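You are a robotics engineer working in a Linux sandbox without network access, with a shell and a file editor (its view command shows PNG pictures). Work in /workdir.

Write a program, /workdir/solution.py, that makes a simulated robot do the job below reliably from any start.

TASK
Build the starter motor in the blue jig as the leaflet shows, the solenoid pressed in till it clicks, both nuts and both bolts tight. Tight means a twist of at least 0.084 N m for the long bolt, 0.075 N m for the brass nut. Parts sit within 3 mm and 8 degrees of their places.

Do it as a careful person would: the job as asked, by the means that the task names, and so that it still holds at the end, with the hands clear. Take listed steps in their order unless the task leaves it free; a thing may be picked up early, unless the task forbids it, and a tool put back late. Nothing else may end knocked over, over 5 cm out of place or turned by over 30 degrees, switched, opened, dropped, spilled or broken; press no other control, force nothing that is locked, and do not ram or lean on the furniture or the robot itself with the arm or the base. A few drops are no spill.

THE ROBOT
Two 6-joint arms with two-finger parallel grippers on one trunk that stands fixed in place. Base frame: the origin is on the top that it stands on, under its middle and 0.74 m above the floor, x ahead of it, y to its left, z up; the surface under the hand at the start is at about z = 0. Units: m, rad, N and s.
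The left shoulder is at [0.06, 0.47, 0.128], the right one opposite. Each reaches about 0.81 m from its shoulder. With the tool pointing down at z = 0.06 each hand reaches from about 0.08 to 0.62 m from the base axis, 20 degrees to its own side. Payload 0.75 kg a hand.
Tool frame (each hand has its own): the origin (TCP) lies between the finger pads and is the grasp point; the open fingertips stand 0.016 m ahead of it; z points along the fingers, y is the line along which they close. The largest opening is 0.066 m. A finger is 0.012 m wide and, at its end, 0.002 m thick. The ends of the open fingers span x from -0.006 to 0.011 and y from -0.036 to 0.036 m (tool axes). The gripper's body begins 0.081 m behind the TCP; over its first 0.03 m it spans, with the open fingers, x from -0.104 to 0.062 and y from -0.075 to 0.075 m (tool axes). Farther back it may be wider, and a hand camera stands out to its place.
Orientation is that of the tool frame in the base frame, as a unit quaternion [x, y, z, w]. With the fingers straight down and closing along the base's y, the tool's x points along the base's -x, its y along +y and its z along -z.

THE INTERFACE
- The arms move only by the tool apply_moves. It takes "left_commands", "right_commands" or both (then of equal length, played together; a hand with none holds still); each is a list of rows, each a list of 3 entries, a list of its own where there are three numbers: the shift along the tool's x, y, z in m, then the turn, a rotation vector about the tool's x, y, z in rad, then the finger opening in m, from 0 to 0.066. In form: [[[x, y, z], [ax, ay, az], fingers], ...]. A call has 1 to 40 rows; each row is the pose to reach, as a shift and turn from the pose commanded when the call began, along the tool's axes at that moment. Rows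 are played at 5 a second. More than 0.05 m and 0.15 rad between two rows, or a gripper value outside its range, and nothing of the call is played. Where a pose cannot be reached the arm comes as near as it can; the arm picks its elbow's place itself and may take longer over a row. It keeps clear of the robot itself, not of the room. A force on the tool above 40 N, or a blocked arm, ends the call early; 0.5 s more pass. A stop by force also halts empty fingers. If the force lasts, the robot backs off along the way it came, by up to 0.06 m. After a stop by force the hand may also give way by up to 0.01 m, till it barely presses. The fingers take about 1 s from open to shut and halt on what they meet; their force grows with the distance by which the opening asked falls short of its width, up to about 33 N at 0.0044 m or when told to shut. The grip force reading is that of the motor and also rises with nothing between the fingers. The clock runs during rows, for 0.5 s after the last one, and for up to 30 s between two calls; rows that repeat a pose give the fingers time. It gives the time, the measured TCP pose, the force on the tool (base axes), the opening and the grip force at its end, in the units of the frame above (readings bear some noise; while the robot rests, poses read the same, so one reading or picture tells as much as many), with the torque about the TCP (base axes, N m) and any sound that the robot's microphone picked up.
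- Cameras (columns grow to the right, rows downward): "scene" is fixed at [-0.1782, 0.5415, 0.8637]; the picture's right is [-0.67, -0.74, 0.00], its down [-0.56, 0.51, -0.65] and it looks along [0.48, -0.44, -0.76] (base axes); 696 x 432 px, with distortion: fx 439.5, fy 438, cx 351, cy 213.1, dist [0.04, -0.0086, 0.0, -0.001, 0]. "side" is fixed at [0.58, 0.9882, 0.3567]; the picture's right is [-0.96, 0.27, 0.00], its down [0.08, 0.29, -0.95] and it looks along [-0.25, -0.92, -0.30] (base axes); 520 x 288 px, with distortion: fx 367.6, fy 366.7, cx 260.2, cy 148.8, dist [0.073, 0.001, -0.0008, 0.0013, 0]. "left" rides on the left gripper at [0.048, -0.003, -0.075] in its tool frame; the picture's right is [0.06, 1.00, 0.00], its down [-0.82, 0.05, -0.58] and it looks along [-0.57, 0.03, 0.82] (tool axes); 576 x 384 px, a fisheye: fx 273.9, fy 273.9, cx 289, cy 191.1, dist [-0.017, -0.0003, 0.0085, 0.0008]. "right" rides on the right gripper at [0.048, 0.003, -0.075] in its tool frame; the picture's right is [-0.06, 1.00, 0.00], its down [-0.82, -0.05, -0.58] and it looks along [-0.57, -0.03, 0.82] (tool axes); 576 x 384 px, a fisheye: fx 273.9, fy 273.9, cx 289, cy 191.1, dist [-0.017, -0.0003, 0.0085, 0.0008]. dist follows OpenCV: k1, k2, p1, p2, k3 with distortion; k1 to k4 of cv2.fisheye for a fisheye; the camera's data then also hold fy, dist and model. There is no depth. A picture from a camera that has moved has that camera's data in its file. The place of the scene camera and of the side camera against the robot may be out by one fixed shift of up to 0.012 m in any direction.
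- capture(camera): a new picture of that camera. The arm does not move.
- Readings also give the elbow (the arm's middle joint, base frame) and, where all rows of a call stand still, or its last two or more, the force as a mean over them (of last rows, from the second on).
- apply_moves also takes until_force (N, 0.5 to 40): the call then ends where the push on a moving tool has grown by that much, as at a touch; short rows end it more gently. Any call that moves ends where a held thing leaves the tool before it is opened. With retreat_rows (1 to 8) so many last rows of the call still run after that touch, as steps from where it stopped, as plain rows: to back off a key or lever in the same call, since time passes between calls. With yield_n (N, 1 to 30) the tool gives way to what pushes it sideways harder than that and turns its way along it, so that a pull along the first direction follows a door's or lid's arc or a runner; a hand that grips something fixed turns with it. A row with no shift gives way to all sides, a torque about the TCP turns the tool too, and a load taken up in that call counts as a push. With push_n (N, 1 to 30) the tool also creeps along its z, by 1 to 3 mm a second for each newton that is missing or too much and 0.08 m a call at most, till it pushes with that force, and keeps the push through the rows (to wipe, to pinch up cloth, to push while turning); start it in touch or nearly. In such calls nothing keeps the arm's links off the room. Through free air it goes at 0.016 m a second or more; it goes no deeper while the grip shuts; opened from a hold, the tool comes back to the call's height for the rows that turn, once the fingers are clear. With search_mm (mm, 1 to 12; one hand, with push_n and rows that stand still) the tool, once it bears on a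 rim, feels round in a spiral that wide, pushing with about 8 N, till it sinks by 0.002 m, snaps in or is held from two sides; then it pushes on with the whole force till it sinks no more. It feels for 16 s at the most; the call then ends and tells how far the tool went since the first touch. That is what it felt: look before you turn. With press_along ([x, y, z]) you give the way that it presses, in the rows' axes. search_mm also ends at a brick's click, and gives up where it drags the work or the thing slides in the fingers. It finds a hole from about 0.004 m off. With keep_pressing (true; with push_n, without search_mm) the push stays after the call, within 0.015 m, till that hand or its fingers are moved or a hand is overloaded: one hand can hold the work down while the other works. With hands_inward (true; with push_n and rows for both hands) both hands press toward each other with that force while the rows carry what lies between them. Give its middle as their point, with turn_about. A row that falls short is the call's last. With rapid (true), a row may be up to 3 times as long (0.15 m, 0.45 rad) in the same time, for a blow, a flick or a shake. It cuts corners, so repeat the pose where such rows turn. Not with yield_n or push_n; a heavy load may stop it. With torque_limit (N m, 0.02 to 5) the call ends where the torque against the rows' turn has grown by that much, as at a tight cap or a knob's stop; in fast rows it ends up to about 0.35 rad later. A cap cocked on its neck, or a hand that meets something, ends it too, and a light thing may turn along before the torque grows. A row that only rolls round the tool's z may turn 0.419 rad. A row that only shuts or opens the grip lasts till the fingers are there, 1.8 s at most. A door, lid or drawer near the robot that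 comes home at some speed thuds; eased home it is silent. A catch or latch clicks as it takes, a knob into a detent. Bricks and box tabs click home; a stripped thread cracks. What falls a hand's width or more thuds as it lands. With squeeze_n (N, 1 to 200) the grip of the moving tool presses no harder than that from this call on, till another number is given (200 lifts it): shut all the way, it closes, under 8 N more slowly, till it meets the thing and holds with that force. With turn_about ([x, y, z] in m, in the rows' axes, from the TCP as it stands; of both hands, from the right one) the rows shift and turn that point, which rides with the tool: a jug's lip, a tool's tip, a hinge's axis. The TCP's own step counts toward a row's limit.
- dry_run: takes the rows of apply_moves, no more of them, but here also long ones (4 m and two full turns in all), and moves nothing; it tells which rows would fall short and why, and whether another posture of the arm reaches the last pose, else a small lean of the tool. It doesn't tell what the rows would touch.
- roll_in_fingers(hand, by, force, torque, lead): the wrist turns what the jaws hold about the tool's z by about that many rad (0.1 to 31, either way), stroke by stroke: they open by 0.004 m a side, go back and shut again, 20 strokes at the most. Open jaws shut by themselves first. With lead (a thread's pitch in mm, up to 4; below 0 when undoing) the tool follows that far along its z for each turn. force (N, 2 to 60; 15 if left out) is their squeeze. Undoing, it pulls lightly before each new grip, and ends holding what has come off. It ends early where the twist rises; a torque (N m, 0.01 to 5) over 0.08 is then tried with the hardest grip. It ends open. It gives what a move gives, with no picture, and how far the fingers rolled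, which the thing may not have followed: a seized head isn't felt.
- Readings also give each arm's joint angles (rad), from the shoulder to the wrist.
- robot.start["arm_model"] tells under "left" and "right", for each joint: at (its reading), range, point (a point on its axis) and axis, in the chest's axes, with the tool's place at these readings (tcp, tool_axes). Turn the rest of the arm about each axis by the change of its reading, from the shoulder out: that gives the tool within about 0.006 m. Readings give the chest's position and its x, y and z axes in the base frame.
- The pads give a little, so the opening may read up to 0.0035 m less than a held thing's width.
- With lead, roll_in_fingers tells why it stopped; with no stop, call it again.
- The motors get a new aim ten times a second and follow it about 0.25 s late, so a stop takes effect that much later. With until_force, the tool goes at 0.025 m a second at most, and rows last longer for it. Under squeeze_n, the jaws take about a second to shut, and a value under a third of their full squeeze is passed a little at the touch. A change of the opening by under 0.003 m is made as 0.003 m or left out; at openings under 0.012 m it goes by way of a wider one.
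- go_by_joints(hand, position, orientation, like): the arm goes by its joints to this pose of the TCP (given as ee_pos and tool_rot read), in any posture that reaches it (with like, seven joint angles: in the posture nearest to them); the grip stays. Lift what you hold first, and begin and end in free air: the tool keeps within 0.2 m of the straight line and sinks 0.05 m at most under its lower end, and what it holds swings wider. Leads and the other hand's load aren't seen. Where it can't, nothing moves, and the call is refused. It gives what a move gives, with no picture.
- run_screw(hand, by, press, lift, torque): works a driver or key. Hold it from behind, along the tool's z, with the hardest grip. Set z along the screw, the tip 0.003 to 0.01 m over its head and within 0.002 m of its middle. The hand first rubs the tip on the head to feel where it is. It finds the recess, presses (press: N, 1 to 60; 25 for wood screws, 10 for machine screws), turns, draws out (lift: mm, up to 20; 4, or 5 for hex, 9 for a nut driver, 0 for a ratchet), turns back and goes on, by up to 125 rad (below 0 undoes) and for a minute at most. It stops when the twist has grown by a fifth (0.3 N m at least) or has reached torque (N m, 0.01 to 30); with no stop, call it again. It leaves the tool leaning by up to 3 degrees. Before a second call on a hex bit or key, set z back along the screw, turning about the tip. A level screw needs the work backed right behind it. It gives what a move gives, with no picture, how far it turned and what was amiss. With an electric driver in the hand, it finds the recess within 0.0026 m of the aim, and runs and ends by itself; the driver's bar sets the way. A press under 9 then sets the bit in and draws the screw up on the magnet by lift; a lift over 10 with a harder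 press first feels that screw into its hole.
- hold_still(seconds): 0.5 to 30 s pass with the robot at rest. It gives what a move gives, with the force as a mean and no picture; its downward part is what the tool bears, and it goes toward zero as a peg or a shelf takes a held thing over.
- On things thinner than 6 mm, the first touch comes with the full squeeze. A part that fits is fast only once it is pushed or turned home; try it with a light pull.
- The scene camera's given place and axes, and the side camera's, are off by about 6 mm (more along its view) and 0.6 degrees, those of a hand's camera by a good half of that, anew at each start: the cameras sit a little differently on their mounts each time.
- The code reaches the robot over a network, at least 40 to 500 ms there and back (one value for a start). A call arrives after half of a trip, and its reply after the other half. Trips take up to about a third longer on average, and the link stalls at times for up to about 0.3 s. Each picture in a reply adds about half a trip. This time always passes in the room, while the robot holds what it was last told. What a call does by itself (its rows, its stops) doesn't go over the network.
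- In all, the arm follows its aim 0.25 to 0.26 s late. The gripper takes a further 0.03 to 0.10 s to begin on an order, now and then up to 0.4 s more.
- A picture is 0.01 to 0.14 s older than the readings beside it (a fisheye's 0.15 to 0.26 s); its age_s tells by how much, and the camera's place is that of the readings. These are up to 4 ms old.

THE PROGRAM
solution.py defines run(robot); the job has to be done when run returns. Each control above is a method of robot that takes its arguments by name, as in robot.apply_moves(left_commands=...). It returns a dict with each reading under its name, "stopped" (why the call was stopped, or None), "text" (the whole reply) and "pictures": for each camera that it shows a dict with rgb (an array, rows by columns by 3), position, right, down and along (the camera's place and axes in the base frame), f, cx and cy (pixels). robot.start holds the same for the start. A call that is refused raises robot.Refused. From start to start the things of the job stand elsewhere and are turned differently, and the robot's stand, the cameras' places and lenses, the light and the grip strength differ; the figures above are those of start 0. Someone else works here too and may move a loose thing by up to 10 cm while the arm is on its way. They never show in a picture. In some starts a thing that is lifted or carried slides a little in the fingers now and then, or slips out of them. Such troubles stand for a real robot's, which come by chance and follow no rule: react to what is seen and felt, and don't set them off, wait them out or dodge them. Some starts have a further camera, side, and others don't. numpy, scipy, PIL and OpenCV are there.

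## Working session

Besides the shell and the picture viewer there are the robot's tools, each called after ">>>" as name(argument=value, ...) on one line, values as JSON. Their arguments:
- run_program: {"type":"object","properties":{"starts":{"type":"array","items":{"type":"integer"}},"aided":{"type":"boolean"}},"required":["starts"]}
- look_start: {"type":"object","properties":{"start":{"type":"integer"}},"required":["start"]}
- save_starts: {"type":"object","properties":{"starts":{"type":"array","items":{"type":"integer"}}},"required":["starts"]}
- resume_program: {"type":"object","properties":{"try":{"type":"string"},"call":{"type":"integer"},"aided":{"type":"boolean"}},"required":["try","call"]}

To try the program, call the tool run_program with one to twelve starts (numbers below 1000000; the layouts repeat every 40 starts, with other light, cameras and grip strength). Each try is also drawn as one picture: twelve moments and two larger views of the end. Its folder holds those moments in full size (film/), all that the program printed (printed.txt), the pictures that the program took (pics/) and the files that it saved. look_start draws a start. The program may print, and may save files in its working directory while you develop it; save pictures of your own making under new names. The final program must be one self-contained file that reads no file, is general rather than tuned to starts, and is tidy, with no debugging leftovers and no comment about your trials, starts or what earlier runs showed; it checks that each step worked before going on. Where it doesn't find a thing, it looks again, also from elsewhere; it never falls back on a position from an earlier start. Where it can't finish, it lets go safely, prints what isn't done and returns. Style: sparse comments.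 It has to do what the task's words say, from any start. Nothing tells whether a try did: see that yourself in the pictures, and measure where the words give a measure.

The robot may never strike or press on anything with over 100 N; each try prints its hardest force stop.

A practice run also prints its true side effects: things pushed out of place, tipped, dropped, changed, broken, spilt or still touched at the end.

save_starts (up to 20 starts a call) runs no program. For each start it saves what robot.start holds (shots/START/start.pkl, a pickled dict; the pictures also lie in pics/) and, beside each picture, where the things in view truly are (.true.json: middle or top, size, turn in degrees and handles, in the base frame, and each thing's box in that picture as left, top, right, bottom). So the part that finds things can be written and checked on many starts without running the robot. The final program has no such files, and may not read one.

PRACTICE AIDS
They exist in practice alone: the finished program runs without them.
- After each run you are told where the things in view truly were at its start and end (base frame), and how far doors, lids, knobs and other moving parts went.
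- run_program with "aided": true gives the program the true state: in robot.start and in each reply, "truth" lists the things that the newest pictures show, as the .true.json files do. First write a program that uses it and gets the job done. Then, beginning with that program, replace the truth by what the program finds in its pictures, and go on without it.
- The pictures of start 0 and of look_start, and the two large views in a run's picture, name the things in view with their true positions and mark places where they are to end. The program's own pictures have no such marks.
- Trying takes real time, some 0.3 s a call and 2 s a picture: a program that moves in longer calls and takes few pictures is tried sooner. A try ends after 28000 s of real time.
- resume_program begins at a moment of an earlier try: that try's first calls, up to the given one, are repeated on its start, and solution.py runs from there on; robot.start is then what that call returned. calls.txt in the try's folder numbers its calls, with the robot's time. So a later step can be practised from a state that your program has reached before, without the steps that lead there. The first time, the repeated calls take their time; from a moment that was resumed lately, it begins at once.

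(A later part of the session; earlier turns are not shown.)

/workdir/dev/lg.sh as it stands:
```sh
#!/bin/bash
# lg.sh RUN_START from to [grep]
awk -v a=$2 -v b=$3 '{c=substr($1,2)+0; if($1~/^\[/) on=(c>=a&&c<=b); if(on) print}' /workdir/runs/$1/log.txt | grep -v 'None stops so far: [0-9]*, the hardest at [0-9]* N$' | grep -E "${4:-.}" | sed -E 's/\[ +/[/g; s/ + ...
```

```bash
cd /workdir; cat src/f_room.py src/e_arm.py
```

```text
# ---------------------------------------------------------------- the room and routes through it

POSTS = np.array([(0, 0, 0.03, 0.065), *[(-0.17 * z, 0, z, 0.045) for z in np.arange(0.09, 0.7, 0.05)],
                  *[(0.06, y, z, r) for y in (-0.47, 0.47) for z, r in ((-0.13, 0.175), (0.05, 0.085), (0.11, 0.08))]])
HAND_BALLS = np.array([(0, 0, -0.01, 0.04), (0, 0.03, -0.05, 0.04), (0, -0.03, -0.05, 0.04), (0, 0.05, -0.095, 0.04),
                       (0, -0.05, -0.095, 0.04), (0.04, 0, -0.085, 0.035), (-0.065, 0, -0.125, 0.06),
                       (0, 0, -0.14, 0.05), (0, 0, -0.2, 0.055)])
UPPER_ARM = np.array([(0, 0, 0.19), (0, 0, 0.25), (0, 0, 0.3)])
LOWER_ARM = np.array([(0, 0, z) for z in np.linspace(0, 0.3, 7)])
LINK_RADIUS = 0.06
PAD, PAD_HALF, TIP = 0.0014, 0.007, 0.0178


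class Thing:
    def __init__(self, name, T, lost=False):
        self.name, self.shape, self.T, self.lost = name, shape_of(name), T, lost
        self.seated = self.covered = self.examined = False
        self.tries, self.misses = 0, []

    @property
    def middle(self):
        return apply(self.T, self.shape.middle)


def thinned(points, size):
    return points[np.unique(np.floor(points / size), axis=0, return_index=True)[1]]


@functools.cache
def finger_points():
    shape = shape_of('fingerp')
    points = np.r_[shape.points, shape.skin]
    tip = points[:, 2] > -0.008
    pad = [(x, y, z) for x in np.linspace(PAD - PAD_HALF, PAD + PAD_HALF, 5) for y in (0, 0.003) for z in TIP - np.arange(3) * 0.0035]
    return np.r_[pad, thinned(points[tip], 0.0035), thinned(points[~tip], 0.009)]


def hand_points(gap):
    """Points on the hand in the tool's axes, each with the room that it needs."""
    finger, palm = finger_points() + gap / 2 * EY, shape_of('palm').skin
    return np.r_[finger, finger * [1, -1, 1], palm], np.r_[np.zeros(2 * len(finger)), np.full(len(palm), 0.006)]


def link_points(frames):
    return np.concatenate([apply(frames[1], UPPER_ARM), apply(frames[2], LOWER_ARM)], -2)


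class Room:
    """Both arms and all that is known to stand around them."""

    def __init__(self, robot):
        self.robot, self.things, self.sounds = robot, [], []
        self.arms = [Arm(robot, name, self.sounds) for name in ('left', 'right')]
        self.floor, self.wall = 0.155, np.array([1, 0, 0, 0.68])
        self.posts, self.errors, self.rng = POSTS, np.zeros(42), np.random.default_rng(0)

    @property
    def latched(self):
        """Whether a catch was heard to take, and not to pop out since."""
        return bool(self.sounds) and self.sounds[-1] != 'pop'

    @property
    def holder(self):
        return next((arm for arm in self.arms if arm.held), None)

    def other(self, arm):
        return self.arms[arm is self.arms[0]]

    def named(self, name):
        return [t for t in self.things if t.name == name]

    def scene(self):
        return Picture(self.robot.capture(camera='scene')['pictures']['scene'])

    def learn(self, views):
        """Fits the joints' zeros, both ends of each arm and the trunk's place to the true tool poses of these views."""
        prior = np.repeat([0.012, 0.035, 0.003, 0.003, 0.003, 0.004] * 2, 3)
        prior = np.r_[prior, 0.02, 0.02, 0.001, 0.001, 0.001, 0.05] ** -2
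        for arm in self.arms:
            arm.forget()
        for _ in range(3):
            H, b = np.diag(prior), -prior * self.errors
            for view in views:
                arm, A = view.arm, np.zeros((6, 42))
                frames, first = arm.frames(view.q), 18 * self.arms.index(arm)
                back = inv(frames[-1])
                A[:, first:first + 18] = np.c_[jacobian(frames), adjoint(back @ arm.base), np.eye(6)]
                A[:, 36:], miss = adjoint(back), untwist(back @ view.tool.T)
                weight = np.linalg.inv(view.tool.spread + np.diag([0.0007] * 3 + [0.003] * 3) ** 2)
                weight /= max(1, miss @ weight @ miss / 30) ** 0.5
                H, b = H + A.T @ weight @ A, b + A.T @ weight @ miss
            self.errors += np.linalg.solve(H, b)
            trunk = twist(self.errors[36:])
            for arm, x in zip(self.arms, self.errors[:36].reshape(2, 18)):
                arm.base = arm.fitted = trunk @ arm.shoulder @ twist(x[6:12])
                arm.zero, arm.tip = x[:6].copy(), twist(x[12:])
        self.posts = np.c_[apply(trunk, POSTS[:, :3]), POSTS[:, 3]]

    def balls(self, arm, q):
        """The arm at q, with what it holds, as rows of x, y, z and radius."""
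        frames = arm.frames(q)
        joints = link_points(frames)
        balls = [np.c_[joints, np.full(len(joints), LINK_RADIUS)],
                 np.c_[apply(frames[-1], HAND_BALLS[:, :3]), HAND_BALLS[:, 3]]]
        if arm.held:
            balls.append([[*apply(frames[-1] @ arm.grip, arm.held.shape.middle), arm.held.shape.radius]])
        return np.concatenate(balls)

    def clearance(self, arm, q, gap, most=0.02, skip=(), balls=None, load=True):
        """The free room around the arm in each of the postures q, up to most."""
        frames = arm.frames(np.atleast_2d(q))
        points, radii = hand_points(gap)
        if arm.held and load:
            skin = apply(arm.grip, thinned(arm.held.shape.skin, 0.008))
            points, radii = np.r_[points, skin], np.r_[radii, np.zeros(len(skin))]
        points = np.concatenate([apply(frames[-1], points), link_points(frames)], 1).astype('f4')
        radii = np.r_[radii, np.full(points.shape[1] - len(radii), LINK_RADIUS)].astype('f4')
        free = np.minimum(np.minimum(points[..., 2] - self.floor, self.wall[3] - points @ self.wall[:3]) - radii, most).min(1)
        other = self.other(arm)
        balls = np.r_[self.posts, self.balls(other, other.q) if balls is None else balls]
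        coarse = np.concatenate([apply(frames[-1], HAND_BALLS[:, :3]), link_points(frames)], 1)
        sizes = np.r_[HAND_BALLS[:, 3], np.full(coarse.shape[1] - len(HAND_BALLS), LINK_RADIUS)]
        near = np.linalg.norm(coarse[:, :, None] - balls[:, :3], axis=-1) - sizes[:, None] - balls[:, 3]
        for ball in np.flatnonzero(near.min((0, 1)) < most + 0.1):
            k = np.flatnonzero(near[..., ball].min(1) < most + 0.1)
            away = np.linalg.norm(points[k] - balls[ball, :3].astype('f4'), axis=-1) - radii - balls[ball, 3]
            free[k] = np.minimum(free[k], away.min(1))
        low, high = points.min(1) - LINK_RADIUS - most, points.max(1) + LINK_RADIUS + most
        for thing in self.things:
            shape, middle = thing.shape, thing.middle
            k = np.flatnonzero(((middle + shape.radius > low) & (middle - shape.radius < high)).all(1) & (free > -0.004))
            if thing is arm.held or thing in skip or thing.covered or thing.lost or not len(k):
                continue
            local = apply(inv(thing.T).astype('f4'), points[k])
            rough = np.maximum(shape.low.astype('f4') - local, local - shape.high.astype('f4')).max(-1) - radii
            i, j = np.nonzero(rough < free[k, None])
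            if len(i):
                np.minimum.at(free, k[i], shape.distance(local[i, j], most + radii[j].max()) - radii[j])
        return free

    def lift(self, thing):
        """How far a thing has to rise to come out of whatever it stands in."""
        near = [t for t in self.things if t is not thing and not t.lost and norm(t.middle - thing.middle) < 0.2]
        skin = apply(thing.T, thinned(thing.shape.skin, 0.004))
        for rise in np.arange(0.02, 0.14, 0.005):
            if all(t.shape.distance(apply(inv(t.T), skin + rise * EZ), 0.005).min() > 0.004 for t in near):
                break
        return rise + 0.01

    def route(self, arm, goal, level, margin=0.02):
        """A joint path to the goal that keeps clear of everything; if level, the tool keeps its slant."""
        gap, ends = max(arm.gap, arm.opening) if not arm.held else arm.gap, np.array([arm.q, goal])
        tight = self.clearance(arm, ends, gap, margin)
        tools = arm.frames(ends)[-1]

        def levelled(q):
            if not level:
                return q
            T = arm.frames(q)[-1]
            up = T[:, :3, :3] @ tools[1, 2, :3]
            T[:, :3, :3] = Rotation.from_rotvec(unit(np.cross(up, EZ)) * np.arccos(np.clip(up[:, 2:], -1, 1))).as_matrix() @ T[:, :3, :3]
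            return np.clip(arm.solve(T), JOINT_LOW + 0.02, JOINT_HIGH - 0.02)

        def passes(q):
            T = arm.frames(q)[-1]
            away = np.linalg.norm(T[:, None, :3, 3] - tools[:, :3, 3], axis=-1)
            need = np.minimum((np.minimum(0.7 * tight, tight - 0.002) + 0.2 * away).min(1), margin - 1e-4)
            return (self.clearance(arm, q, gap, margin) >= need) & ((T[:, 2, :3] @ tools[1, 2, :3] > 0.99) | (not level))

        def leg(a, b):
            """The postures from a to b, or None if that way isn't free."""
            q = levelled(np.linspace(a, b, int(np.abs((b - a) * [1, 1, 1, 0.5, 0.5, 0.3]).max() / 0.03) + 2))
            smooth = np.abs(np.diff(np.r_[[a], q, [b]], axis=0)).max() < 0.4
            return q if smooth and (len(q) < 8 or passes(q[2::4]).all()) and passes(q).all() else None

        nodes, known = ends, {(0, 1): leg(*ends)}
        if known[0, 1] is not None:
            return np.r_[known[0, 1], [goal]]
        for spread in (0.3, 0.6, 1.0, 1.0):
            share = np.clip(self.rng.uniform(-0.3, 1.3, (60, 1)), 0, 1)
            fresh = ends[0] + share * (ends[1] - ends[0]) + self.rng.normal(0, spread, (60, 6)) * [0.3, 0.3, 0.4, 0.3, 0.4, 0.3]
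            fresh[:, 1] -= spread * self.rng.uniform(0, 0.7, 60)
            exits = [arm.solve(shift(z=up) @ T @ shift(z=-back)) for T in tools
                     for up, back in ((0, 0.06 * spread), (0.1 * spread, 0.1 * spread), (0.15 * spread, 0))]
            fresh = levelled(np.clip(np.r_[fresh, exits], JOINT_LOW + 0.05, JOINT_HIGH - 0.05))
            nodes = np.r_[nodes, fresh[passes(fresh)]]
            cost = np.linalg.norm((nodes[:, None] - nodes) * [1, 1, 1, 0.5, 0.5, 0.3], axis=-1) ** 1.1 + 0.05
            for _ in range(60):
                for (i, j), way in known.items():
                    cost[i, j] = cost[j, i] = 0 if way is None else cost[i, j]
                before = dijkstra(cost, indices=0, return_predecessors=True)[1]
                if before[1] < 0:
                    break
                path = [1]
                while path[0]:
                    path.insert(0, before[path[0]])
                for pair in zip(path, path[1:]):
                    if pair not in known:
                        known[pair] = leg(*nodes[list(pair)])
                    if known[pair] is None:
                        break
                else:
                    return np.concatenate([known[pair] for pair in zip(path, path[1:])] + [[goal]])
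        if level:
            return self.route(arm, goal, False, margin)
        raise Trouble(f'no free way for the {arm.name} arm')

    def travel(self, arm, goal, first=True):
        """Takes the arm to a posture, once more and slowly if it is stopped; if it comes first, the other one makes way."""
        other, speed = self.other(arm), 0.22 / (1 + arm.load / 8)
        for stops, pace in enumerate((speed, speed / 3, speed / 3, None)):
            if np.abs(goal - arm.q).max() < (0.08 if stops else 0.01):
                return
            if arm.adrift and self.clearance(arm, arm.q, arm.gap, 0.01)[0] > 0.008:
                with contextlib.suppress(Trouble):
                    arm.find_aim()
            if not pace or stops == 2 and not self.draw_in(arm):
                raise Trouble(f'the {arm.name} arm was stopped on its way')
            level = bool(arm.held) and arm.tool[2, :3] @ arm.frames(goal)[-1][2, :3] > 0.985
            try:
                path = self.route(arm, goal, level)
            except Trouble:
                if not first or other.pressing:
                    raise
                self.park(other, False)
                path = self.route(arm, goal, level)
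            if all(arm.follow(piece, pace) for piece in np.array_split(path, 2 if arm.held and len(path) > 12 else 1)):
                return

    def draw_in(self, arm):
        """Helps a shoulder that is too weak for its reach: the wrist bends in first. Tells whether the arm then rose."""
        strain = moment(arm.q, arm.load)
        for elbow in (0.1, 0.25, 0.45) if strain > 9 else ():
            bent = np.clip(arm.q + (0, 0, -elbow, 0, 0.9, 0), JOINT_LOW + 0.03, JOINT_HIGH - 0.03)
            path = np.r_[np.linspace(arm.q, bent, 12)[1:], np.linspace(bent, bent - (0, 0.35, 0, 0, 0, 0), 8)[1:]]
            if self.clearance(arm, path, arm.gap, 0.005).min() > 0.003:
                arm.ease = min(arm.ease, strain - 2)
                log('draw in', strain, elbow)
                return arm.follow(path, 0.07)
        return False

    def visit(self, arm, postures, balls=None):
        """Brings the open hand to the first of these postures that has room; tells whether it could."""
        batches = np.array_split(postures, len(postures) // 25 + 1)
        free = (q[self.clearance(arm, q, OPEN, 0.03, balls=balls) > 0.025] for q in batches if len(q))
        for q in itertools.islice((q[0] for q in free if len(q)), 4):
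            with contextlib.suppress(Trouble):
                self.travel(arm, q, balls is None)
                return True
        return False

    def rise(self, arm):
        """Lifts a low hand straight up or back, where it has room for that."""
        for T in (shift(z=0.1) @ arm.tool, shift(z=0.05) @ arm.tool @ shift(z=-0.05), arm.tool @ shift(z=-0.06)):
            with contextlib.suppress(Trouble):
                if arm.tool[2, 3] > 0.18 or self.clearance(arm, arm.line(T)[1:], arm.gap, 0.005).min() > 0.002 and arm.go(T):
                    return

    def park(self, arm, first=True):
        self.travel(arm, np.array([-0.2 * arm.side, -0.45, 1.9, 0, 1.3, 0]), first)

    def make_way(self, arm, postures):
        """Parks the other arm if it stands near any of these postures."""
        other = self.other(arm)
        theirs, mine = self.balls(other, other.q), np.concatenate([self.balls(arm, q) for q in postures])
        apart = np.linalg.norm(mine[:, None, :3] - theirs[:, :3], axis=-1) - mine[:, 3:] - theirs[:, 3]
        if apart.min() < 0.03 and not other.pressing:
            self.park(other, False)


# ---------------------------------------------------------------- arms

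ELBOW, FOREARM, HAND = np.array([0.0596, 0, 0.3]), 0.3, 0.1997
JOINT_AXES = (2, 1, 1, 2, 1, 2)
JOINT_LOW = np.array([-2.9, -1.5, 0.45, -2.3, 0.25, -2.98])
JOINT_HIGH = np.array([2.9, 1.18, 2.9, 2.3, 2.14, 2.98])
STIFFNESS = np.array([43, 200, 210, 10, 37, 10.0])
PLAY = np.array([1.8, 9, 5.8, 2, 3.6, 1.5]) * MM
DOWN = np.diag([-1.0, 1, -1, 1])
OPEN = 0.066


class Trouble(Exception):
    """A step didn't go as planned."""


def spin(axis, angles):
    T = np.tile(np.eye(4), np.shape(angles) + (1, 1))
    a, b = (axis + 1) % 3, (axis + 2) % 3
    T[..., a, a] = T[..., b, b] = np.cos(angles)
    T[..., b, a] = np.sin(angles)
    T[..., a, b] = -T[..., b, a]
    return T


def links(base, q):
    """The frame after each joint; the last is the tool's."""
    frames, T = [], base
    for j, axis in enumerate(JOINT_AXES):
        T = T @ pose({2: ELBOW, 3: FOREARM * EZ, 5: HAND * EZ}.get(j, 0)) @ spin(axis, q[..., j])
        frames.append(T)
    return frames


def joints_for(T):
    """Joint angles for tool poses in the shoulder's frame; a pose out of reach gives a straight elbow."""
    x, y, z = np.moveaxis(T[..., :3, 3] - HAND * T[..., :3, 2], -1, 0)
    upper, bend, span = norm(ELBOW), np.arctan2(ELBOW[0], ELBOW[2]), np.sqrt(x * x + y * y + z * z)
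    a = np.arccos(np.clip((upper ** 2 + span ** 2 - FOREARM ** 2) / (2 * upper * span), -1, 1))
    b = np.arccos(np.clip((span ** 2 - upper ** 2 - FOREARM ** 2) / (2 * upper * FOREARM), -1, 1))
    waist, shoulder, elbow = np.arctan2(y, x), np.arctan2(np.hypot(x, y), z) - a - bend, b + bend
    M = spin(1, -shoulder - elbow) @ spin(2, -waist) @ T
    return np.stack([waist, shoulder, elbow, np.arctan2(M[..., 1, 2], M[..., 0, 2]),
                     np.arccos(np.clip(M[..., 2, 2], -1, 1)), np.arctan2(M[..., 2, 1], -M[..., 2, 0])], -1)


def slack(q):
    """How far joint angles are from their nearest limit."""
    return np.minimum(q - JOINT_LOW, JOINT_HIGH - q).min(-1)


def moment(q, load):
    """The torque that the arm's own weight and a load put on the shoulder."""
    shoulder, forearm = q[..., 1], q[..., 1] + q[..., 2]
    elbow = ELBOW[0] * np.cos(shoulder) + ELBOW[2] * np.sin(shoulder)
    wrist = elbow + FOREARM * np.sin(forearm)
    hand = np.sin(forearm) * np.cos(q[..., 4]) + np.cos(forearm) * np.cos(q[..., 3]) * np.sin(q[..., 4])
    return 8 * elbow + 8.2 * wrist + (3.8 + load) * (wrist + HAND * hand)


def jacobian(frames):
    """Twist of the tool, in its own frame, per turn of each joint."""
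    back = inv(frames[-1])
    return np.array([adjoint(back @ T)[:, 3 + axis] for T, axis in zip(frames, JOINT_AXES)]).T


def steps_between(poses):
    moves = np.linalg.norm(np.diff(poses[:, :3, 3], axis=0), axis=1)
    cosines = (np.einsum('nij,nij->n', poses[1:, :3, :3], poses[:-1, :3, :3]) - 1) / 2
    return moves, np.arccos(np.clip(cosines, -1, 1))


class Arm:
    """One arm. Poses are true ones: the readings, corrected by what the cameras have shown."""

    def __init__(self, robot, name, sounds):
        self.robot, self.name, self.side, self.sounds = robot, name, 1 if name == 'left' else -1, sounds
        self.shoulder = pose(np.add(robot.start['chest position'], (0.06, 0.47 * self.side, 0)))
        self.base = self.fitted = self.shoulder
        self.zero, self.tip = np.zeros(6), np.eye(4)
        self.read(robot.start)
        self.aim, self.aimed, self.opening = self.reading, self.q, OPEN
        self.mount = inv(self.reading) @ Picture(robot.start['pictures'][name]).given
        self.sag, self.play, self.doubt = np.array([0, -9, -7, 0, -3, 0]) * MM, PLAY.copy(), 3.0
        self.adrift, self.sighted, self.pressing, self.ease = True, None, False, 9.2
        self.held, self.grip, self.width, self.held_gap, self.load = None, None, 0.0, 0.0, 0.0

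    def read(self, reply):
        def get(key):
            return np.array(reply[f'{self.name}_{key}'], float)

        self.reading = pose(get('ee_pos'), Rotation.from_quat(get('tool_rot')).as_matrix())
        q = get('joint angles')[[0, 1, 3, 4, 5, 6]] * np.where(np.array(JOINT_AXES) == 2, -self.side, 1)
        frames = links(self.shoulder, q)
        self.q = q + np.linalg.pinv(jacobian(frames)[:3], 0.05) @ (inv(frames[-1]) @ self.reading)[:3, 3]
        self.gap, self.force, self.torque = float(get('finger_gap')), get('wrist_force'), get('torque')
        self.squeeze = float(get('grip_force'))

    def frames(self, q):
        frames = links(self.base, q + self.zero)
        return frames[:-1] + [frames[-1] @ self.tip]

    @property
    def tool(self):
        return self.frames(self.q)[-1]

    def solve(self, T):
        return joints_for(inv(self.base) @ T @ inv(self.tip)) - self.zero

    def correct(self, tool):
        """Takes this as the tool's true pose, for moves nearby."""
        self.base, self.sighted = twist(untwist(tool @ inv(self.tool) @ self.base)), self.q

    def forget(self):
        self.base, self.sighted = self.fitted, None

    def hold(self, thing, grip, width, weight):
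        self.held, self.grip, self.width, self.held_gap = thing, grip, width, self.gap
        self.load, self.doubt = weight, self.doubt + 1
        thing.tries, thing.misses = 0, []

    def release(self):
        thing = self.held
        thing.T = self.part
        self.held, self.load = None, 0.0
        return thing

    @property
    def part(self):
        """The pose of the held part."""
        return self.tool @ self.grip

    @property
    def foot(self):
        return self.part[:3, 3]

    def line(self, T, step=0.012):
        """Joint angles along the straight line from the tool to T."""
        start = self.tool
        move = untwist(inv(start) @ T)
        n = int(max(norm(move[:3]) / step, norm(move[3:]) / (step * 8))) + 1
        path = self.solve(np.array([start @ twist(move * (i + 1) / n) for i in range(n)]))
        if slack(path).min() < -0.06 or np.abs(np.diff(np.r_[[self.q], path], axis=0)).max() > 0.6:
            raise Trouble(f"the {self.name} arm can't reach along that line")
        return path

    def give(self, q, force, ahead=0.0):
        """How far the joints' aims must lead for the tool to exert this force, so far ahead of its origin."""
        frames = self.frames(q)
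        frames[-1] = frames[-1] @ shift(z=ahead)
        return jacobian(frames)[:3].T @ (force @ frames[-1][:3, :3]) / STIFFNESS

    def _paced(self, path, speed):
        """One set of joint angles per row, at this speed, slowing toward the end."""
        path = np.r_[[self.q], path]
        fine = np.concatenate([np.linspace(a, b, int(np.abs(b - a).max() / 0.02) + 1, endpoint=False)
                               for a, b in zip(path, path[1:])] + [path[-1:]])
        moves, turns = steps_between(links(self.shoulder, fine)[-1])
        rows = np.r_[0, np.cumsum(np.max([moves / (0.2 * speed), turns / min(0.135, 3 * speed),
                                          np.abs(np.diff(fine, axis=0)).max(1) / min(0.2, 0.04 + 0.75 * speed)], 0) + 1e-9)]
        marks = np.linspace(0, rows[-1], int(rows[-1]) + 2)
        if rows[-1] > 0.5:
            marks = np.r_[marks[:-1], marks[-1] - marks[1] * np.array([0.45, 0.12, 0])]
        return np.array([np.interp(marks, rows, column) for column in fine.T]).T

    def follow(self, path, speed=0.2, free=True):
        """Plays a joint path, leading each joint by its friction; in free air, learns from how it ends."""
        points = self._paced(np.array(path), speed)
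        ways, way = [], np.zeros(6)
        for i, step in enumerate(np.diff(points, axis=0)):
            ahead = points[min(i + 6, len(points) - 1)] - points[i]
            way = np.where((np.abs(ahead) > 0.0004) & (ahead * step > 0), np.sign(step), way)
            ways.append(way)
        borne = np.linspace(self.give(points[0], self.load * EZ), self.give(points[-1], self.load * EZ), len(ways))
        idle = np.clip((self.aimed - self.q - self.sag - borne[0]) / self.play, -0.6, 0.6)
        ways = np.array(ways)
        aims = points[1:] + self.sag + borne + self.play * np.where(ways == 0, idle, ways)
        whole = self._send(aims)
        self.doubt += 0.03 + min(1.0, 2 * np.abs(points[-1] - points[0]).max() ** 2)
        if whole and free:
            way = way * (np.abs(points[-1] - points[max(0, len(points) - 7)]) > 0.0004)
            surprise = np.clip(self.aimed - self.q - self.sag - borne[-1] - self.play * way, -0.03, 0.03) * (way != 0)
            gain = self.doubt / (self.doubt + 1)
            self.sag, self.doubt = self.sag + gain * surprise, gain
            far = np.abs(points[-1] - points[0]) > 0.008
            self.play = np.clip(self.play + 0.06 * (1 - gain) * surprise * way * far, 0.6 * PLAY, 1.5 * PLAY)
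        return whole

    def _send(self, aims, **limits):
        aims = np.r_[[self.aimed], aims]
        moves, turns = steps_between(links(self.shoulder, aims)[-1])
        parts = np.maximum(moves / 0.046, turns / 0.14).astype(int) + 1
        aims = np.concatenate([np.linspace(a, b, n + 1)[1:] for a, b, n in zip(aims, aims[1:], parts)])
        for batch in np.array_split(aims, -(-len(aims) // 40)):
            poses = links(self.shoulder, batch)[-1]
            rows = [[xi[:3].tolist(), xi[3:].tolist(), self.opening] for xi in map(untwist, inv(self.aim) @ poses)]
            reply = self.call('apply_moves', **{f'{self.name}_commands': rows}, **limits)
            self.aim, self.aimed = poses[-1], batch[-1]
            if reply['stopped'] or 'short' in reply['text']:
                self.lose_aim()
                return False
        return True

    def call(self, control, **arguments):
        try:
            reply = getattr(self.robot, control)(**arguments)
        except self.robot.Refused as refusal:
            raise Trouble(f'a move was refused: {refusal}') from None
        self.read(reply)
        self.sounds += re.findall(r'\b(snap|click|pop)\b', reply['text'])
        if self.held and (self.gap < max(self.held_gap - 0.004, 0.0008) or 'left the tool' in reply['text']):
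            thing = self.release()
            thing.lost = True
            self.lose_aim()
            raise Trouble(f'the {thing.name} slipped out of the fingers')
        return reply

    def lose_aim(self, aimed=None):
        """After a stop the motors keep their lead, but their aims are known only roughly."""
        self.aimed = self.q + self.sag + self.give(self.q, self.load * EZ) if aimed is None else aimed
        self.aim, self.adrift, self.doubt = links(self.shoulder, self.aimed)[-1], True, self.doubt + 1

    def find_aim(self):
        """In free air, makes the robot's commanded pose a known one again."""
        if self.adrift:
            self.aimed = np.clip(self.aimed, JOINT_LOW, JOINT_HIGH)
            aim = links(self.shoulder, self.aimed)[-1]
            self.call('go_by_joints', hand=self.name, position=aim[:3, 3].tolist(),
                      orientation=Rotation.from_matrix(aim[:3, :3]).as_quat().tolist(),
                      like=np.insert(self.aimed * np.where(np.array(JOINT_AXES) == 2, -self.side, 1), 2, 0).tolist())
            self.aim, self.adrift = aim, False

    def go(self, T, speed=0.1, within=None, free=True):
        """Moves the tool straight to T and corrects it to come within that distance, unless something is in its way."""
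        sag, whole, last = self.sag, self.follow(self.line(T), speed, free), np.inf
        for _ in range(5 if within else 0):
            miss = norm(untwist(inv(self.tool) @ T) * [1, 1, 1, 0.04, 0.04, 0.04])
            if miss < within or not whole:
                break
            if miss > max(0.005, 0.85 * last):
                self.sag = sag
                return False
            whole, last = self.follow(self.line(T), 0.03), miss
        return whole

    def hover(self, T, within=0.0007):
        """Brings the held part to a pose nearby."""
        lever = 0.09 if self.held.name == 'bolt' else 0.04
        for _ in range(4):
            if norm(untwist(inv(T) @ self.part) * [1, 1, 0.5, lever, lever, 0.02]) > within:
                self.go(T @ inv(self.grip), 0.03)

    def press(self, q, force):
        """Makes the fingertips, which rest on something in this posture, bear straight down with this force."""
        aim = np.clip(q + self.sag - self.give(q, force * EZ, 0.016), JOINT_LOW, JOINT_HIGH)
        self._send(np.linspace(self.aimed, aim, 7)[[1, 2, 3, 4, 5, 6, 6, 6]])
        self.pressing = force > 0

    def roll(self, to, step, limit):
        """Turns the last joint alone to this angle, or till the torque has grown by the limit; tells why it stopped early."""
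        angles = np.linspace(0, to - self.aimed[5], int(abs(to - self.aimed[5]) / step) + 2)[1:41].tolist()
        rows = [[[0, 0, 0], [0, 0, angle], self.opening] for angle in angles]
        stopped = self.call('apply_moves', **{f'{self.name}_commands': rows}, torque_limit=limit)['stopped'] or ''
        self.aim, self.aimed = self.aim @ rz(angles[-1]), self.aimed + angles[-1] * np.eye(6)[5]
        if stopped:
            self.lose_aim(np.r_[self.aimed[:5], self.q[5]])
            if 'torque' not in stopped and 'left the tool' not in stopped:
                raise Trouble(f'the {self.name} wrist was stopped')
        return stopped

    def relax(self, opening, **limits):
        """Moves the fingers while the joints' aims go to where friction holds the arm best."""
        self.opening = min(opening, OPEN)
        self._send((self.q + self.sag)[None], **limits)

    def set_fingers(self, opening, **limits):
        self.opening = min(opening, OPEN)
        self._send(self.aimed[None], **limits)

    def picture(self):
        return Picture(self.robot.capture(camera=self.name)['pictures'][self.name])
```

```bash
cd /workdir; W=200 dev/lg.sh 064_start215 1660 1897 | head -230
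```

```text
[1663 2186s] study r[-0.8 2.1 0.9] 0.53 motor [0.2 -0. ] [-0.2 -0.3 -0. ]
[1663 2186s] look 1.76 -1.60 [0.1 0. -0.2] 0.65 [(0.167, -77.0)]
[1663 2186s] centre [-1.8 4.9 -11.8]
[1664 2188s] centre [-1.4 1.3 -1.7]
[1665 2189s] centre [-0.4 0.4 -0. ]
[1667 2190s] study r[0.3 -0.1 0.4] 0.54 motor [0.1 0.4] [0.2 -0.1 -0.5]
[1667 2190s] look 1.76 -1.60 [0. -0.7 -0.5] 0.64 [(0.167, -77.0)]
[1668 2192s] centre [-0.2 0.6 0. ]
[1669 2193s] grip 11.00 [-0.7 -0.7 0.1]
[1670 2196s] stroke -63.03 51.57 114.48 False 11.00 [2.2 3.8 1.6] 1.50 0.12
[1672 2198s] centre [0.8 -0.1 -0.7]
[1673 2199s] grip 11.50 [0. -2.2 -0.7]
[1674 2202s] stroke -63.03 51.57 113.79 False 11.00 [0.9 0.9 -0.7] 1.25 0.62
[1676 2205s] centre [0.5 0.2 -1.2]
[1677 2206s] grip 10.70 [0.4 0.2 0.3]
[1678 2208s] stroke -63.03 51.57 113.67 False 10.80 [3.5 4.7 3.3] 1.00 1.19
[1680 2211s] centre [1.2 -0.1 -1.3]
[1681 2212s] centre [-0.3 -0.2 -1.6]
[1682 2212s] centre [-0.3 -0.2 -1.5]
[1683 2213s] centre [-0.2 0.3 0.5]
[1684 2214s] grip 10.90 [0.7 0.4 -0.6]
[1685 2216s] reply apply_moves stopped in row 6 (right hand): the torque grew by the amount asked; the commanded pose is now the measured one 
[1687 2221s] reply apply_moves stopped in row 9 (right hand): the held thing left the tool; the commanded pose is now the measured one 
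[1687 2221s] tighten True -22.17 0.00 0.04
[1689 2224s] TROUBLE the fingers came off the bolt
[1689 2224s] driver right 10.00 0.64 [19.5 -96.9 165.3]
[1693 2230s] study r[-2.2 2. 0.7] 0.57 motor [-0.1 -0.3] [-0.2 -0.5 1.2]
[1693 2230s] look 0.93 -2.40 [0.4 0.4 1.9] 0.48 [(0.167, -78.0)]
[1693 2230s] centre [6.8 -1.9 -15.4]
[1694 2232s] centre [0.6 -1.8 2.5]
[1695 2233s] centre [1. -1. -3.5]
[1696 2234s] centre [0.4 -0.7 1.7]
[1697 2235s] centre [0.2 -0.9 0.1]
[1699 2236s] study r[-0.2 -0.1 -0.3] 0.60 motor [-0.1 -0.2] [-0.1 -0.1 -0.4]
[1699 2236s] look 0.93 -2.40 [0.7 0.9 3.8] 0.55 [(0.167, -78.0)]
[1700 2238s] centre [0.3 -1.3 -0.6]
[1701 2238s] centre [-0.2 -0.6 0.5]
[1702 2240s] grip 13.00 [-3.1 -5.6 -0.4]
[1703 2242s] reply apply_moves stopped in row 6 (right hand): the held thing left the tool; the commanded pose is now the measured one 
[1703 2242s] stroke -97.40 166.16 30.48 False 0.00 [1.5 3.3 2.8] 0.89 -1.22
[1704 2243s] TROUBLE the right arm can't reach along that line
[1704 2243s] driver right 10.00 0.65 [19.6 -96.9 165.3]
[1708 2248s] study r[-2.4 2.5 0.1] 0.58 motor [0.1 -0.1] [0.2 -0.2 0.4]
[1708 2248s] look 0.89 -2.39 [-0. -0.1 2.3] 0.55 [(0.167, -78.0)]
[1708 2248s] centre [4.7 4.8 -18.9]
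[1709 2250s] centre [0.8 -0.1 2.2]
[1710 2251s] centre [0.5 -0.5 2.1]
[1711 2251s] centre [-1.4 -1.5 0.9]
[1712 2252s] centre [0.9 0.4 1.7]
[1713 2253s] centre [-0.5 -0.5 1.4]
[1716 2255s] study r[0.5 -0.1 0.1] 0.59 motor [0.1 -0.2] [0. 0.1 -0.1]
[1716 2255s] look 0.89 -2.39 [-0.2 0.5 1.2] 0.50 [(0.167, -78.0)]
[1717 2256s] centre [-0.6 -0.1 1.4]
[1718 2257s] centre [-0.5 0.4 0.3]
[1719 2258s] grip 11.90 [-4.2 -6.1 -0.9]
[1720 2261s] reply apply_moves stopped in row 6 (right hand): the held thing left the tool; the commanded pose is now the measured one 
[1720 2261s] stroke -97.40 166.16 39.30 False 0.00 [5.2 6.2 6.6] 0.82 -1.28
[1721 2262s] TROUBLE the right arm can't reach along that line
[1721 2262s] driver right 10.00 0.64 [19.6 -96.9 165.3]
[1724 2266s] study r[-2.4 2.7 -0.2] 0.59 motor [-0.5 0. ] [-0. -0.2 0. ]
[1724 2266s] look 0.82 -2.32 [1. 0.1 4.1] 0.57 [(0.167, -78.0)]
[1724 2266s] centre [-1.7 9.4 -12.1]
[1725 2268s] centre [-1.1 2.2 1.1]
[1726 2269s] centre [-1.8 1.4 3.4]
[1727 2270s] centre [-1.7 -0.2 -2.8]
[1728 2272s] centre [0.7 0.8 1.1]
[1729 2272s] centre [-0.4 -0. 3.7]
[1732 2275s] study r[-0.3 -0. 0. ] 0.58 motor [-0.1 -0.1] [0.2 -0.1 -0. ]
[1732 2275s] look 0.82 -2.32 [0.6 0.4 3.4] 0.51 [(0.167, -78.0)]
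[1733 2276s] centre [0.6 -0.7 -0.5]
[1734 2278s] grip 11.90 [3. 4.3 0.7]
[1735 2284s] reply apply_moves stopped in row 17 (right hand): the held thing left the tool; the commanded pose is now the measured one 
[1735 2284s] stroke -97.40 166.16 113.79 False 0.00 [2.3 4.6 7.8] 0.65 1.08
[1736 2285s] TROUBLE the right arm can't reach along that line
[1736 2285s] driver right 10.00 0.65 [19.5 -96.9 165.3]
[1739 2292s] study r[-2.6 2.5 -0. ] 0.57 motor [-0.1 0.1] [-0.1 -0.1 0.5]
[1739 2292s] look 0.65 -2.15 [0.2 -0.1 3. ] 0.46 [(0.167, -79.0)]
[1739 2292s] centre [7.9 2.7 -15.2]
[1740 2293s] centre [4.3 1.3 -0.7]
[1741 2295s] centre [3.7 1. -0.9]
[1742 2296s] centre [-1.3 -0.2 1.9]
[1743 2297s] centre [-0.5 1. 1. ]
[1744 2297s] centre [-0.4 1.1 0.8]
[1747 2299s] study r[0.7 -0.2 0.3] 0.60 motor [0.4 -0.3] [-0.1 0.4 -0.6]
[1747 2299s] look 0.65 -2.15 [-0.3 0.9 0.7] 0.52 [(0.167, -79.0)]
[1748 2300s] centre [-0.9 -0.4 1.2]
[1749 2301s] centre [-0.8 -0.1 2.4]
[1750 2302s] centre [0.4 -0.1 2.2]
[1751 2302s] centre [-0.2 1. -4.8]
[1752 2304s] centre [0.7 -1.3 1. ]
[1753 2305s] centre [-0.7 0.2 0.4]
[1754 2306s] grip 11.90 [1.3 1.9 1.6]
[1755 2307s] reply apply_moves stopped in row 3 (right hand): the torque grew by the amount asked; the commanded pose is now the measured one 
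[1757 2312s] reply apply_moves stopped in row 7 (right hand): the torque grew by the amount asked; the commanded pose is now the measured one 
[1757 2312s] tighten True -80.79 11.90 -0.08
[1758 2313s] reply apply_moves stopped in row 4 (right hand): the torque grew by the amount asked; the commanded pose is now the measured one 
[1758 2313s] tighten True -77.12 11.90 -0.13
[1758 2313s] stroke -97.40 166.16 20.80 True 11.90 [5. 9.4 10.1] 0.60 -1.16
[1759 2314s] TROUBLE the right arm can't reach along that line
[1759 2314s] driver right 10.00 0.65 [19.6 -96.9 165.3]
[1762 2318s] study r[-1.8 2.4 -0. ] 0.58 motor [-0.3 0. ] [0. -0. 0.2]
[1762 2318s] look 0.60 -1.82 [0.6 0.2 2. ] 0.49 [(0.167, -93.0)]
[1762 2318s] centre [4.2 3.6 -14.5]
[1763 2320s] centre [0.5 0.6 2.2]
[1764 2321s] centre [0. 0.4 2.2]
[1765 2322s] centre [-0. 0.6 2.1]
[1766 2323s] centre [-0.1 0.8 0.6]
[1768 2324s] study r[-0.3 0.2 0. ] 0.58 motor [-0. -0.1] [0.2 -0.1 -0.7]
[1768 2324s] look 0.60 -1.82 [0.6 0.5 2.5] 0.45 [(0.167, -93.0)]
[1769 2325s] centre [0.2 0.7 0.6]
[1770 2326s] grip 11.80 [-3.3 -4.6 -1.1]
[1771 2328s] reply apply_moves stopped in row 4 (right hand): the torque grew by the amount asked; the commanded pose is now the measured one 
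[1773 2338s] reply apply_moves stopped in row 26 (right hand): the torque grew by the amount asked; the commanded pose is now the measured one 
[1773 2338s] tighten True -23.72 9.20 0.00
[1774 2339s] reply apply_moves stopped in row 4 (right hand): the torque grew by the amount asked; the commanded pose is now the measured one 
[1774 2339s] tighten True -20.40 9.40 -0.02
[1774 2339s] stroke -97.40 166.16 77.52 True 9.40 [5.7 9.5 10.3] 0.43 -0.01
[1775 2340s] TROUBLE the right arm can't reach along that line
[1775 2340s] driver right 10.00 0.65 [19.5 -96.9 165.3]
[1778 2346s] study r[-2. 2.7 0. ] 0.57 motor [-0. 0.1] [-0.1 -0. 0.6]
[1778 2346s] look 0.43 -1.55 [0.2 0.1 1.4] 0.53 [(0.167, -95.0)]
[1778 2346s] centre [5.7 4.1 -18.5]
[1779 2348s] centre [0.6 0.9 2.6]
[1780 2349s] centre [0.6 0.7 2.5]
[1781 2350s] centre [0.4 0.6 2.5]
[1782 2350s] centre [0.2 0.1 2.5]
[1783 2351s] centre [-0.3 -0.2 -4.1]
[1786 2353s] study r[0.5 -0.1 -0. ] 0.58 motor [0.2 -0. ] [0.2 -0. -0.3]
[1786 2353s] look 0.43 -1.55 [-0.1 0.3 0.9] 0.47 [(0.167, -95.0)]
[1787 2354s] centre [-0.4 0.1 -2.4]
[1788 2355s] centre [0.3 0.1 -0. ]
[1789 2356s] grip 12.00 [6.2 9.3 10.6]
[1790 2358s] reply apply_moves stopped in row 4 (right hand): the torque grew by the amount asked; the commanded pose is now the measured one 
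[1792 2360s] reply apply_moves stopped in row 3 (right hand): the torque grew by the amount asked; the commanded pose is now the measured one 
[1792 2360s] tighten True -76.32 11.80 -0.12
[1793 2362s] reply apply_moves stopped in row 3 (right hand): the torque grew by the amount asked; the commanded pose is now the measured one 
[1793 2362s] tighten True -74.83 11.90 -0.02
[1793 2362s] stroke -97.40 166.16 22.75 True 11.90 [-1.4 -1.4 0.1] 0.38 -1.07
[1794 2363s] TROUBLE the right arm can't reach along that line
[1794 2363s] driver right 10.00 0.65 [19.6 -96.9 165.3]
[1797 2367s] study r[-2.4 2.7 2. ] 0.57 motor [-0.2 0. ] [-0.2 0. 0.7]
[1797 2367s] look 0.38 -1.32 [0.5 0.2 1.8] 0.45 [(0.167, -97.0)]
[1797 2367s] centre [4.8 2.1 -12.7]
[1798 2369s] centre [1. -0.1 4.5]
[1799 2370s] centre [-1. 0.6 2.2]
[1800 2371s] centre [0.4 -0.5 0.9]
[1802 2372s] study r[0.5 -0.4 -1.8] 0.58 motor [0.2 -0. ] [0.1 -0.1 -0.6]
[1802 2372s] look 0.38 -1.32 [-0.1 0.5 0.6] 0.46 [(0.167, -97.0)]
[1803 2373s] centre [0.3 -1.2 -1. ]
[1804 2374s] centre [-0.9 -0.8 0.7]
[1805 2375s] centre [-0.8 0.6 0.3]
[1806 2376s] grip 11.90 [-5.7 -8.7 -6. ]
[1807 2379s] reply apply_moves stopped in row 7 (right hand): the held thing left the tool; the commanded pose is now the measured one 
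[1807 2379s] stroke -97.40 166.16 38.50 False 0.00 [-5.4 -7.8 -5.8] 0.32 0.70
[1808 2380s] TROUBLE the right arm can't reach along that line
[1808 2380s] driver right 10.00 0.65 [19.6 -96.9 165.3]
[1811 2385s] study r[-1.8 2.9 0.3] 0.58 motor [-0.1 0. ] [0. 0. 0.3]
[1811 2385s] look 0.32 -1.82 [0.4 0. 1.9] 0.53 [(0.167, -97.0)]
[1811 2385s] centre [2.2 7.6 -16.6]
[1812 2387s] centre [-0.5 1.6 2.8]
[1813 2388s] centre [-0.3 0.3 3.7]
[1814 2389s] centre [-0.8 1.4 3.6]
[1815 2391s] centre [-0.4 0.3 0.2]
[1817 2392s] study r[0.3 0.1 -0. ] 0.59 motor [0. -0.2] [0.1 -0.1 -0.3]
[1817 2392s] look 0.32 -1.82 [0.4 0.6 1.4] 0.51 [(0.167, -97.0)]
[1818 2393s] centre [-0.5 0.2 -0. ]
[1819 2394s] grip 11.90 [5.4 9.4 8.2]
[1820 2397s] reply apply_moves stopped in row 5 (right hand): the held thing left the tool; the commanded pose is now the measured one 
[1820 2397s] stroke -97.40 166.16 30.71 False 0.00 [5.2 7.6 6.2] 0.27 0.75
[1821 2398s] TROUBLE the right arm can't reach along that line
[1821 2398s] driver right 12.00 0.75 [19.3 -96.9 165.3]
[1824 2402s] study r[-1.9 2.4 0.3] 0.58 motor [-0.1 -0.1] [-0.6 -0. 0.5]
[1824 2402s] look 0.27 -1.77 [0.9 0.7 3. ] 0.54 [(0.167, -97.0)]
[1824 2402s] centre [-1.1 6.7 -12.8]
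[1825 2404s] centre [-2.5 2.8 -0.3]
[1826 2405s] centre [-2.1 0.5 -0. ]
[1827 2406s] centre [-1.4 0.2 0.1]
[1828 2407s] centre [-0.8 -0.2 0.2]
[1830 2408s] study r[0.4 0.5 -0.3] 0.58 motor [0. 0.1] [0.4 -0.1 -0.9]
[1830 2408s] look 0.27 -1.77 [0.4 0.1 2.1] 0.55 [(0.167, -97.0)]
[1831 2409s] centre [-0.1 1.5 -0.2]
[1832 2410s] centre [-0.2 1.3 -0.3]
[1833 2410s] centre [-0.3 1.2 -0.3]
[1834 2411s] centre [-0.4 1.2 0.2]
[1835 2412s] centre [-0.5 1.2 0.3]
[1836 2413s] centre [-0.6 0.9 -0.3]
[1838 2415s] grip 12.10 [1.3 2.6 0.6]
[1839 2418s] reply apply_moves stopped in row 7 (right hand): the held thing left the tool; the commanded pose is now the measured one 
[1839 2418s] stroke -97.40 166.16 38.62 False 0.00 [4.9 6.4 5.7] 0.21 -0.05
[1841 2421s] TROUBLE the fingers came off the bolt
[1841 2421s] driver right 12.00 0.75 [19.4 -96.9 165.3]
[1845 2426s] study r[-1.1 2.7 0.1] 0.56 motor [0.1 -0. ] [0.1 0.2 0.6]
[1845 2426s] look 0.21 -1.71 [0.3 0.1 0.5] 0.51 [(0.167, -97.0)]
[1845 2426s] centre [12.3 -10.1 -22.4]
[1846 2428s] centre [4. -7.3 -3.2]
[1847 2430s] centre [1.3 -5.8 -4.5]
[1848 2431s] centre [1.3 -3.7 -3.7]
[1849 2432s] centre [-0.1 -1.9 -1.6]
[1850 2433s] centre [0.5 -3.4 -0.6]
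[1853 2435s] study r[-0.3 -0. -0.3] 0.58 motor [-0.1 -0.1] [-0.1 -0.1 -0.3]
[1853 2435s] look 0.21 -1.71 [0.4 0.5 1.3] 0.59 [(0.167, -97.0)]
[1854 2436s] centre [1. 0.5 -0.5]
[1855 2437s] centre [0.6 -2. 0.2]
[1856 2437s] centre [0.1 -0.3 -0.8]
[1857 2439s] grip 10.70 [0.8 1.4 -0.5]
[1858 2440s] reply apply_moves stopped in row 4 (right hand): the torque grew by the amount asked; the commanded pose is now the measured one 
[1860 2451s] tighten False 10.08 10.10 0.07
[1861 2455s] reply apply_moves stopped in row 14 (right hand): the torque grew by the amount asked; the commanded pose is now the measured one 
[1861 2455s] tighten True 39.19 9.50 0.02
[1862 2465s] tighten False 129.89 10.20 0.05
[1863 2470s] tighten False 165.30 9.40 0.19
[1863 2470s] stroke -97.40 166.16 262.82 False 9.40 [-0.4 -1.6 0.3] -0.37 4.70
[1865 2474s] centre [-0. -0.5 -4.5]
[1866 2475s] centre [0. -0.2 -1.9]
[1867 2476s] centre [-0.6 -0.3 0.6]
[1868 2477s] grip 13.10 [3.6 7.1 7.6]
[1869 2485s] reply apply_moves stopped in row 22 (right hand): the torque grew by the amount asked; the commanded pose is now the measured one 
[1871 2487s] reply apply_moves stopped in row 3 (right hand): the torque grew by the amount asked; the commanded pose is now the measured one 
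[1871 2487s] tighten True 39.82 9.60 0.06
[1872 2488s] reply apply_moves stopped in row 3 (right hand): the torque grew by the amount asked; the commanded pose is now the measured one 
[1872 2488s] tighten True 40.39 9.60 0.00
[1872 2488s] stroke -97.40 166.16 136.59 True 9.60 [6.3 8.8 9.1] -0.68 0.69
[1874 2491s] TRUTH [('brush cover', [0.326, -0.029, 0.219], -89.0, 0), ('long bolt', [0.367, -0.029, 0.167], -100.0, 0), ('long bolt', [0.283, -0.03, 0.167], -79.0, 0)]
[1874 2491s] CHECKPOINT tighten bolt rss 351 1874 real 3699 wait 3286 cpu 245
[1874 2491s] driver right 2.00 0.76 [19.5 -96.9 165.3]
[1878 2500s] study r[-1.2 1.6 0.8] 0.64 motor [0.2 0.4] [-0.6 0.4 0.7]
[1878 2500s] look 1.79 0.00 [0. -0.8 -2.6] 0.51 [(0.167, -79.0)]
[1878 2500s] centre [3.3 0.7 -11.7]
[1879 2502s] centre [0.8 -0.4 -0.8]
[1880 2502s] centre [0.8 -0.2 -1. ]
```

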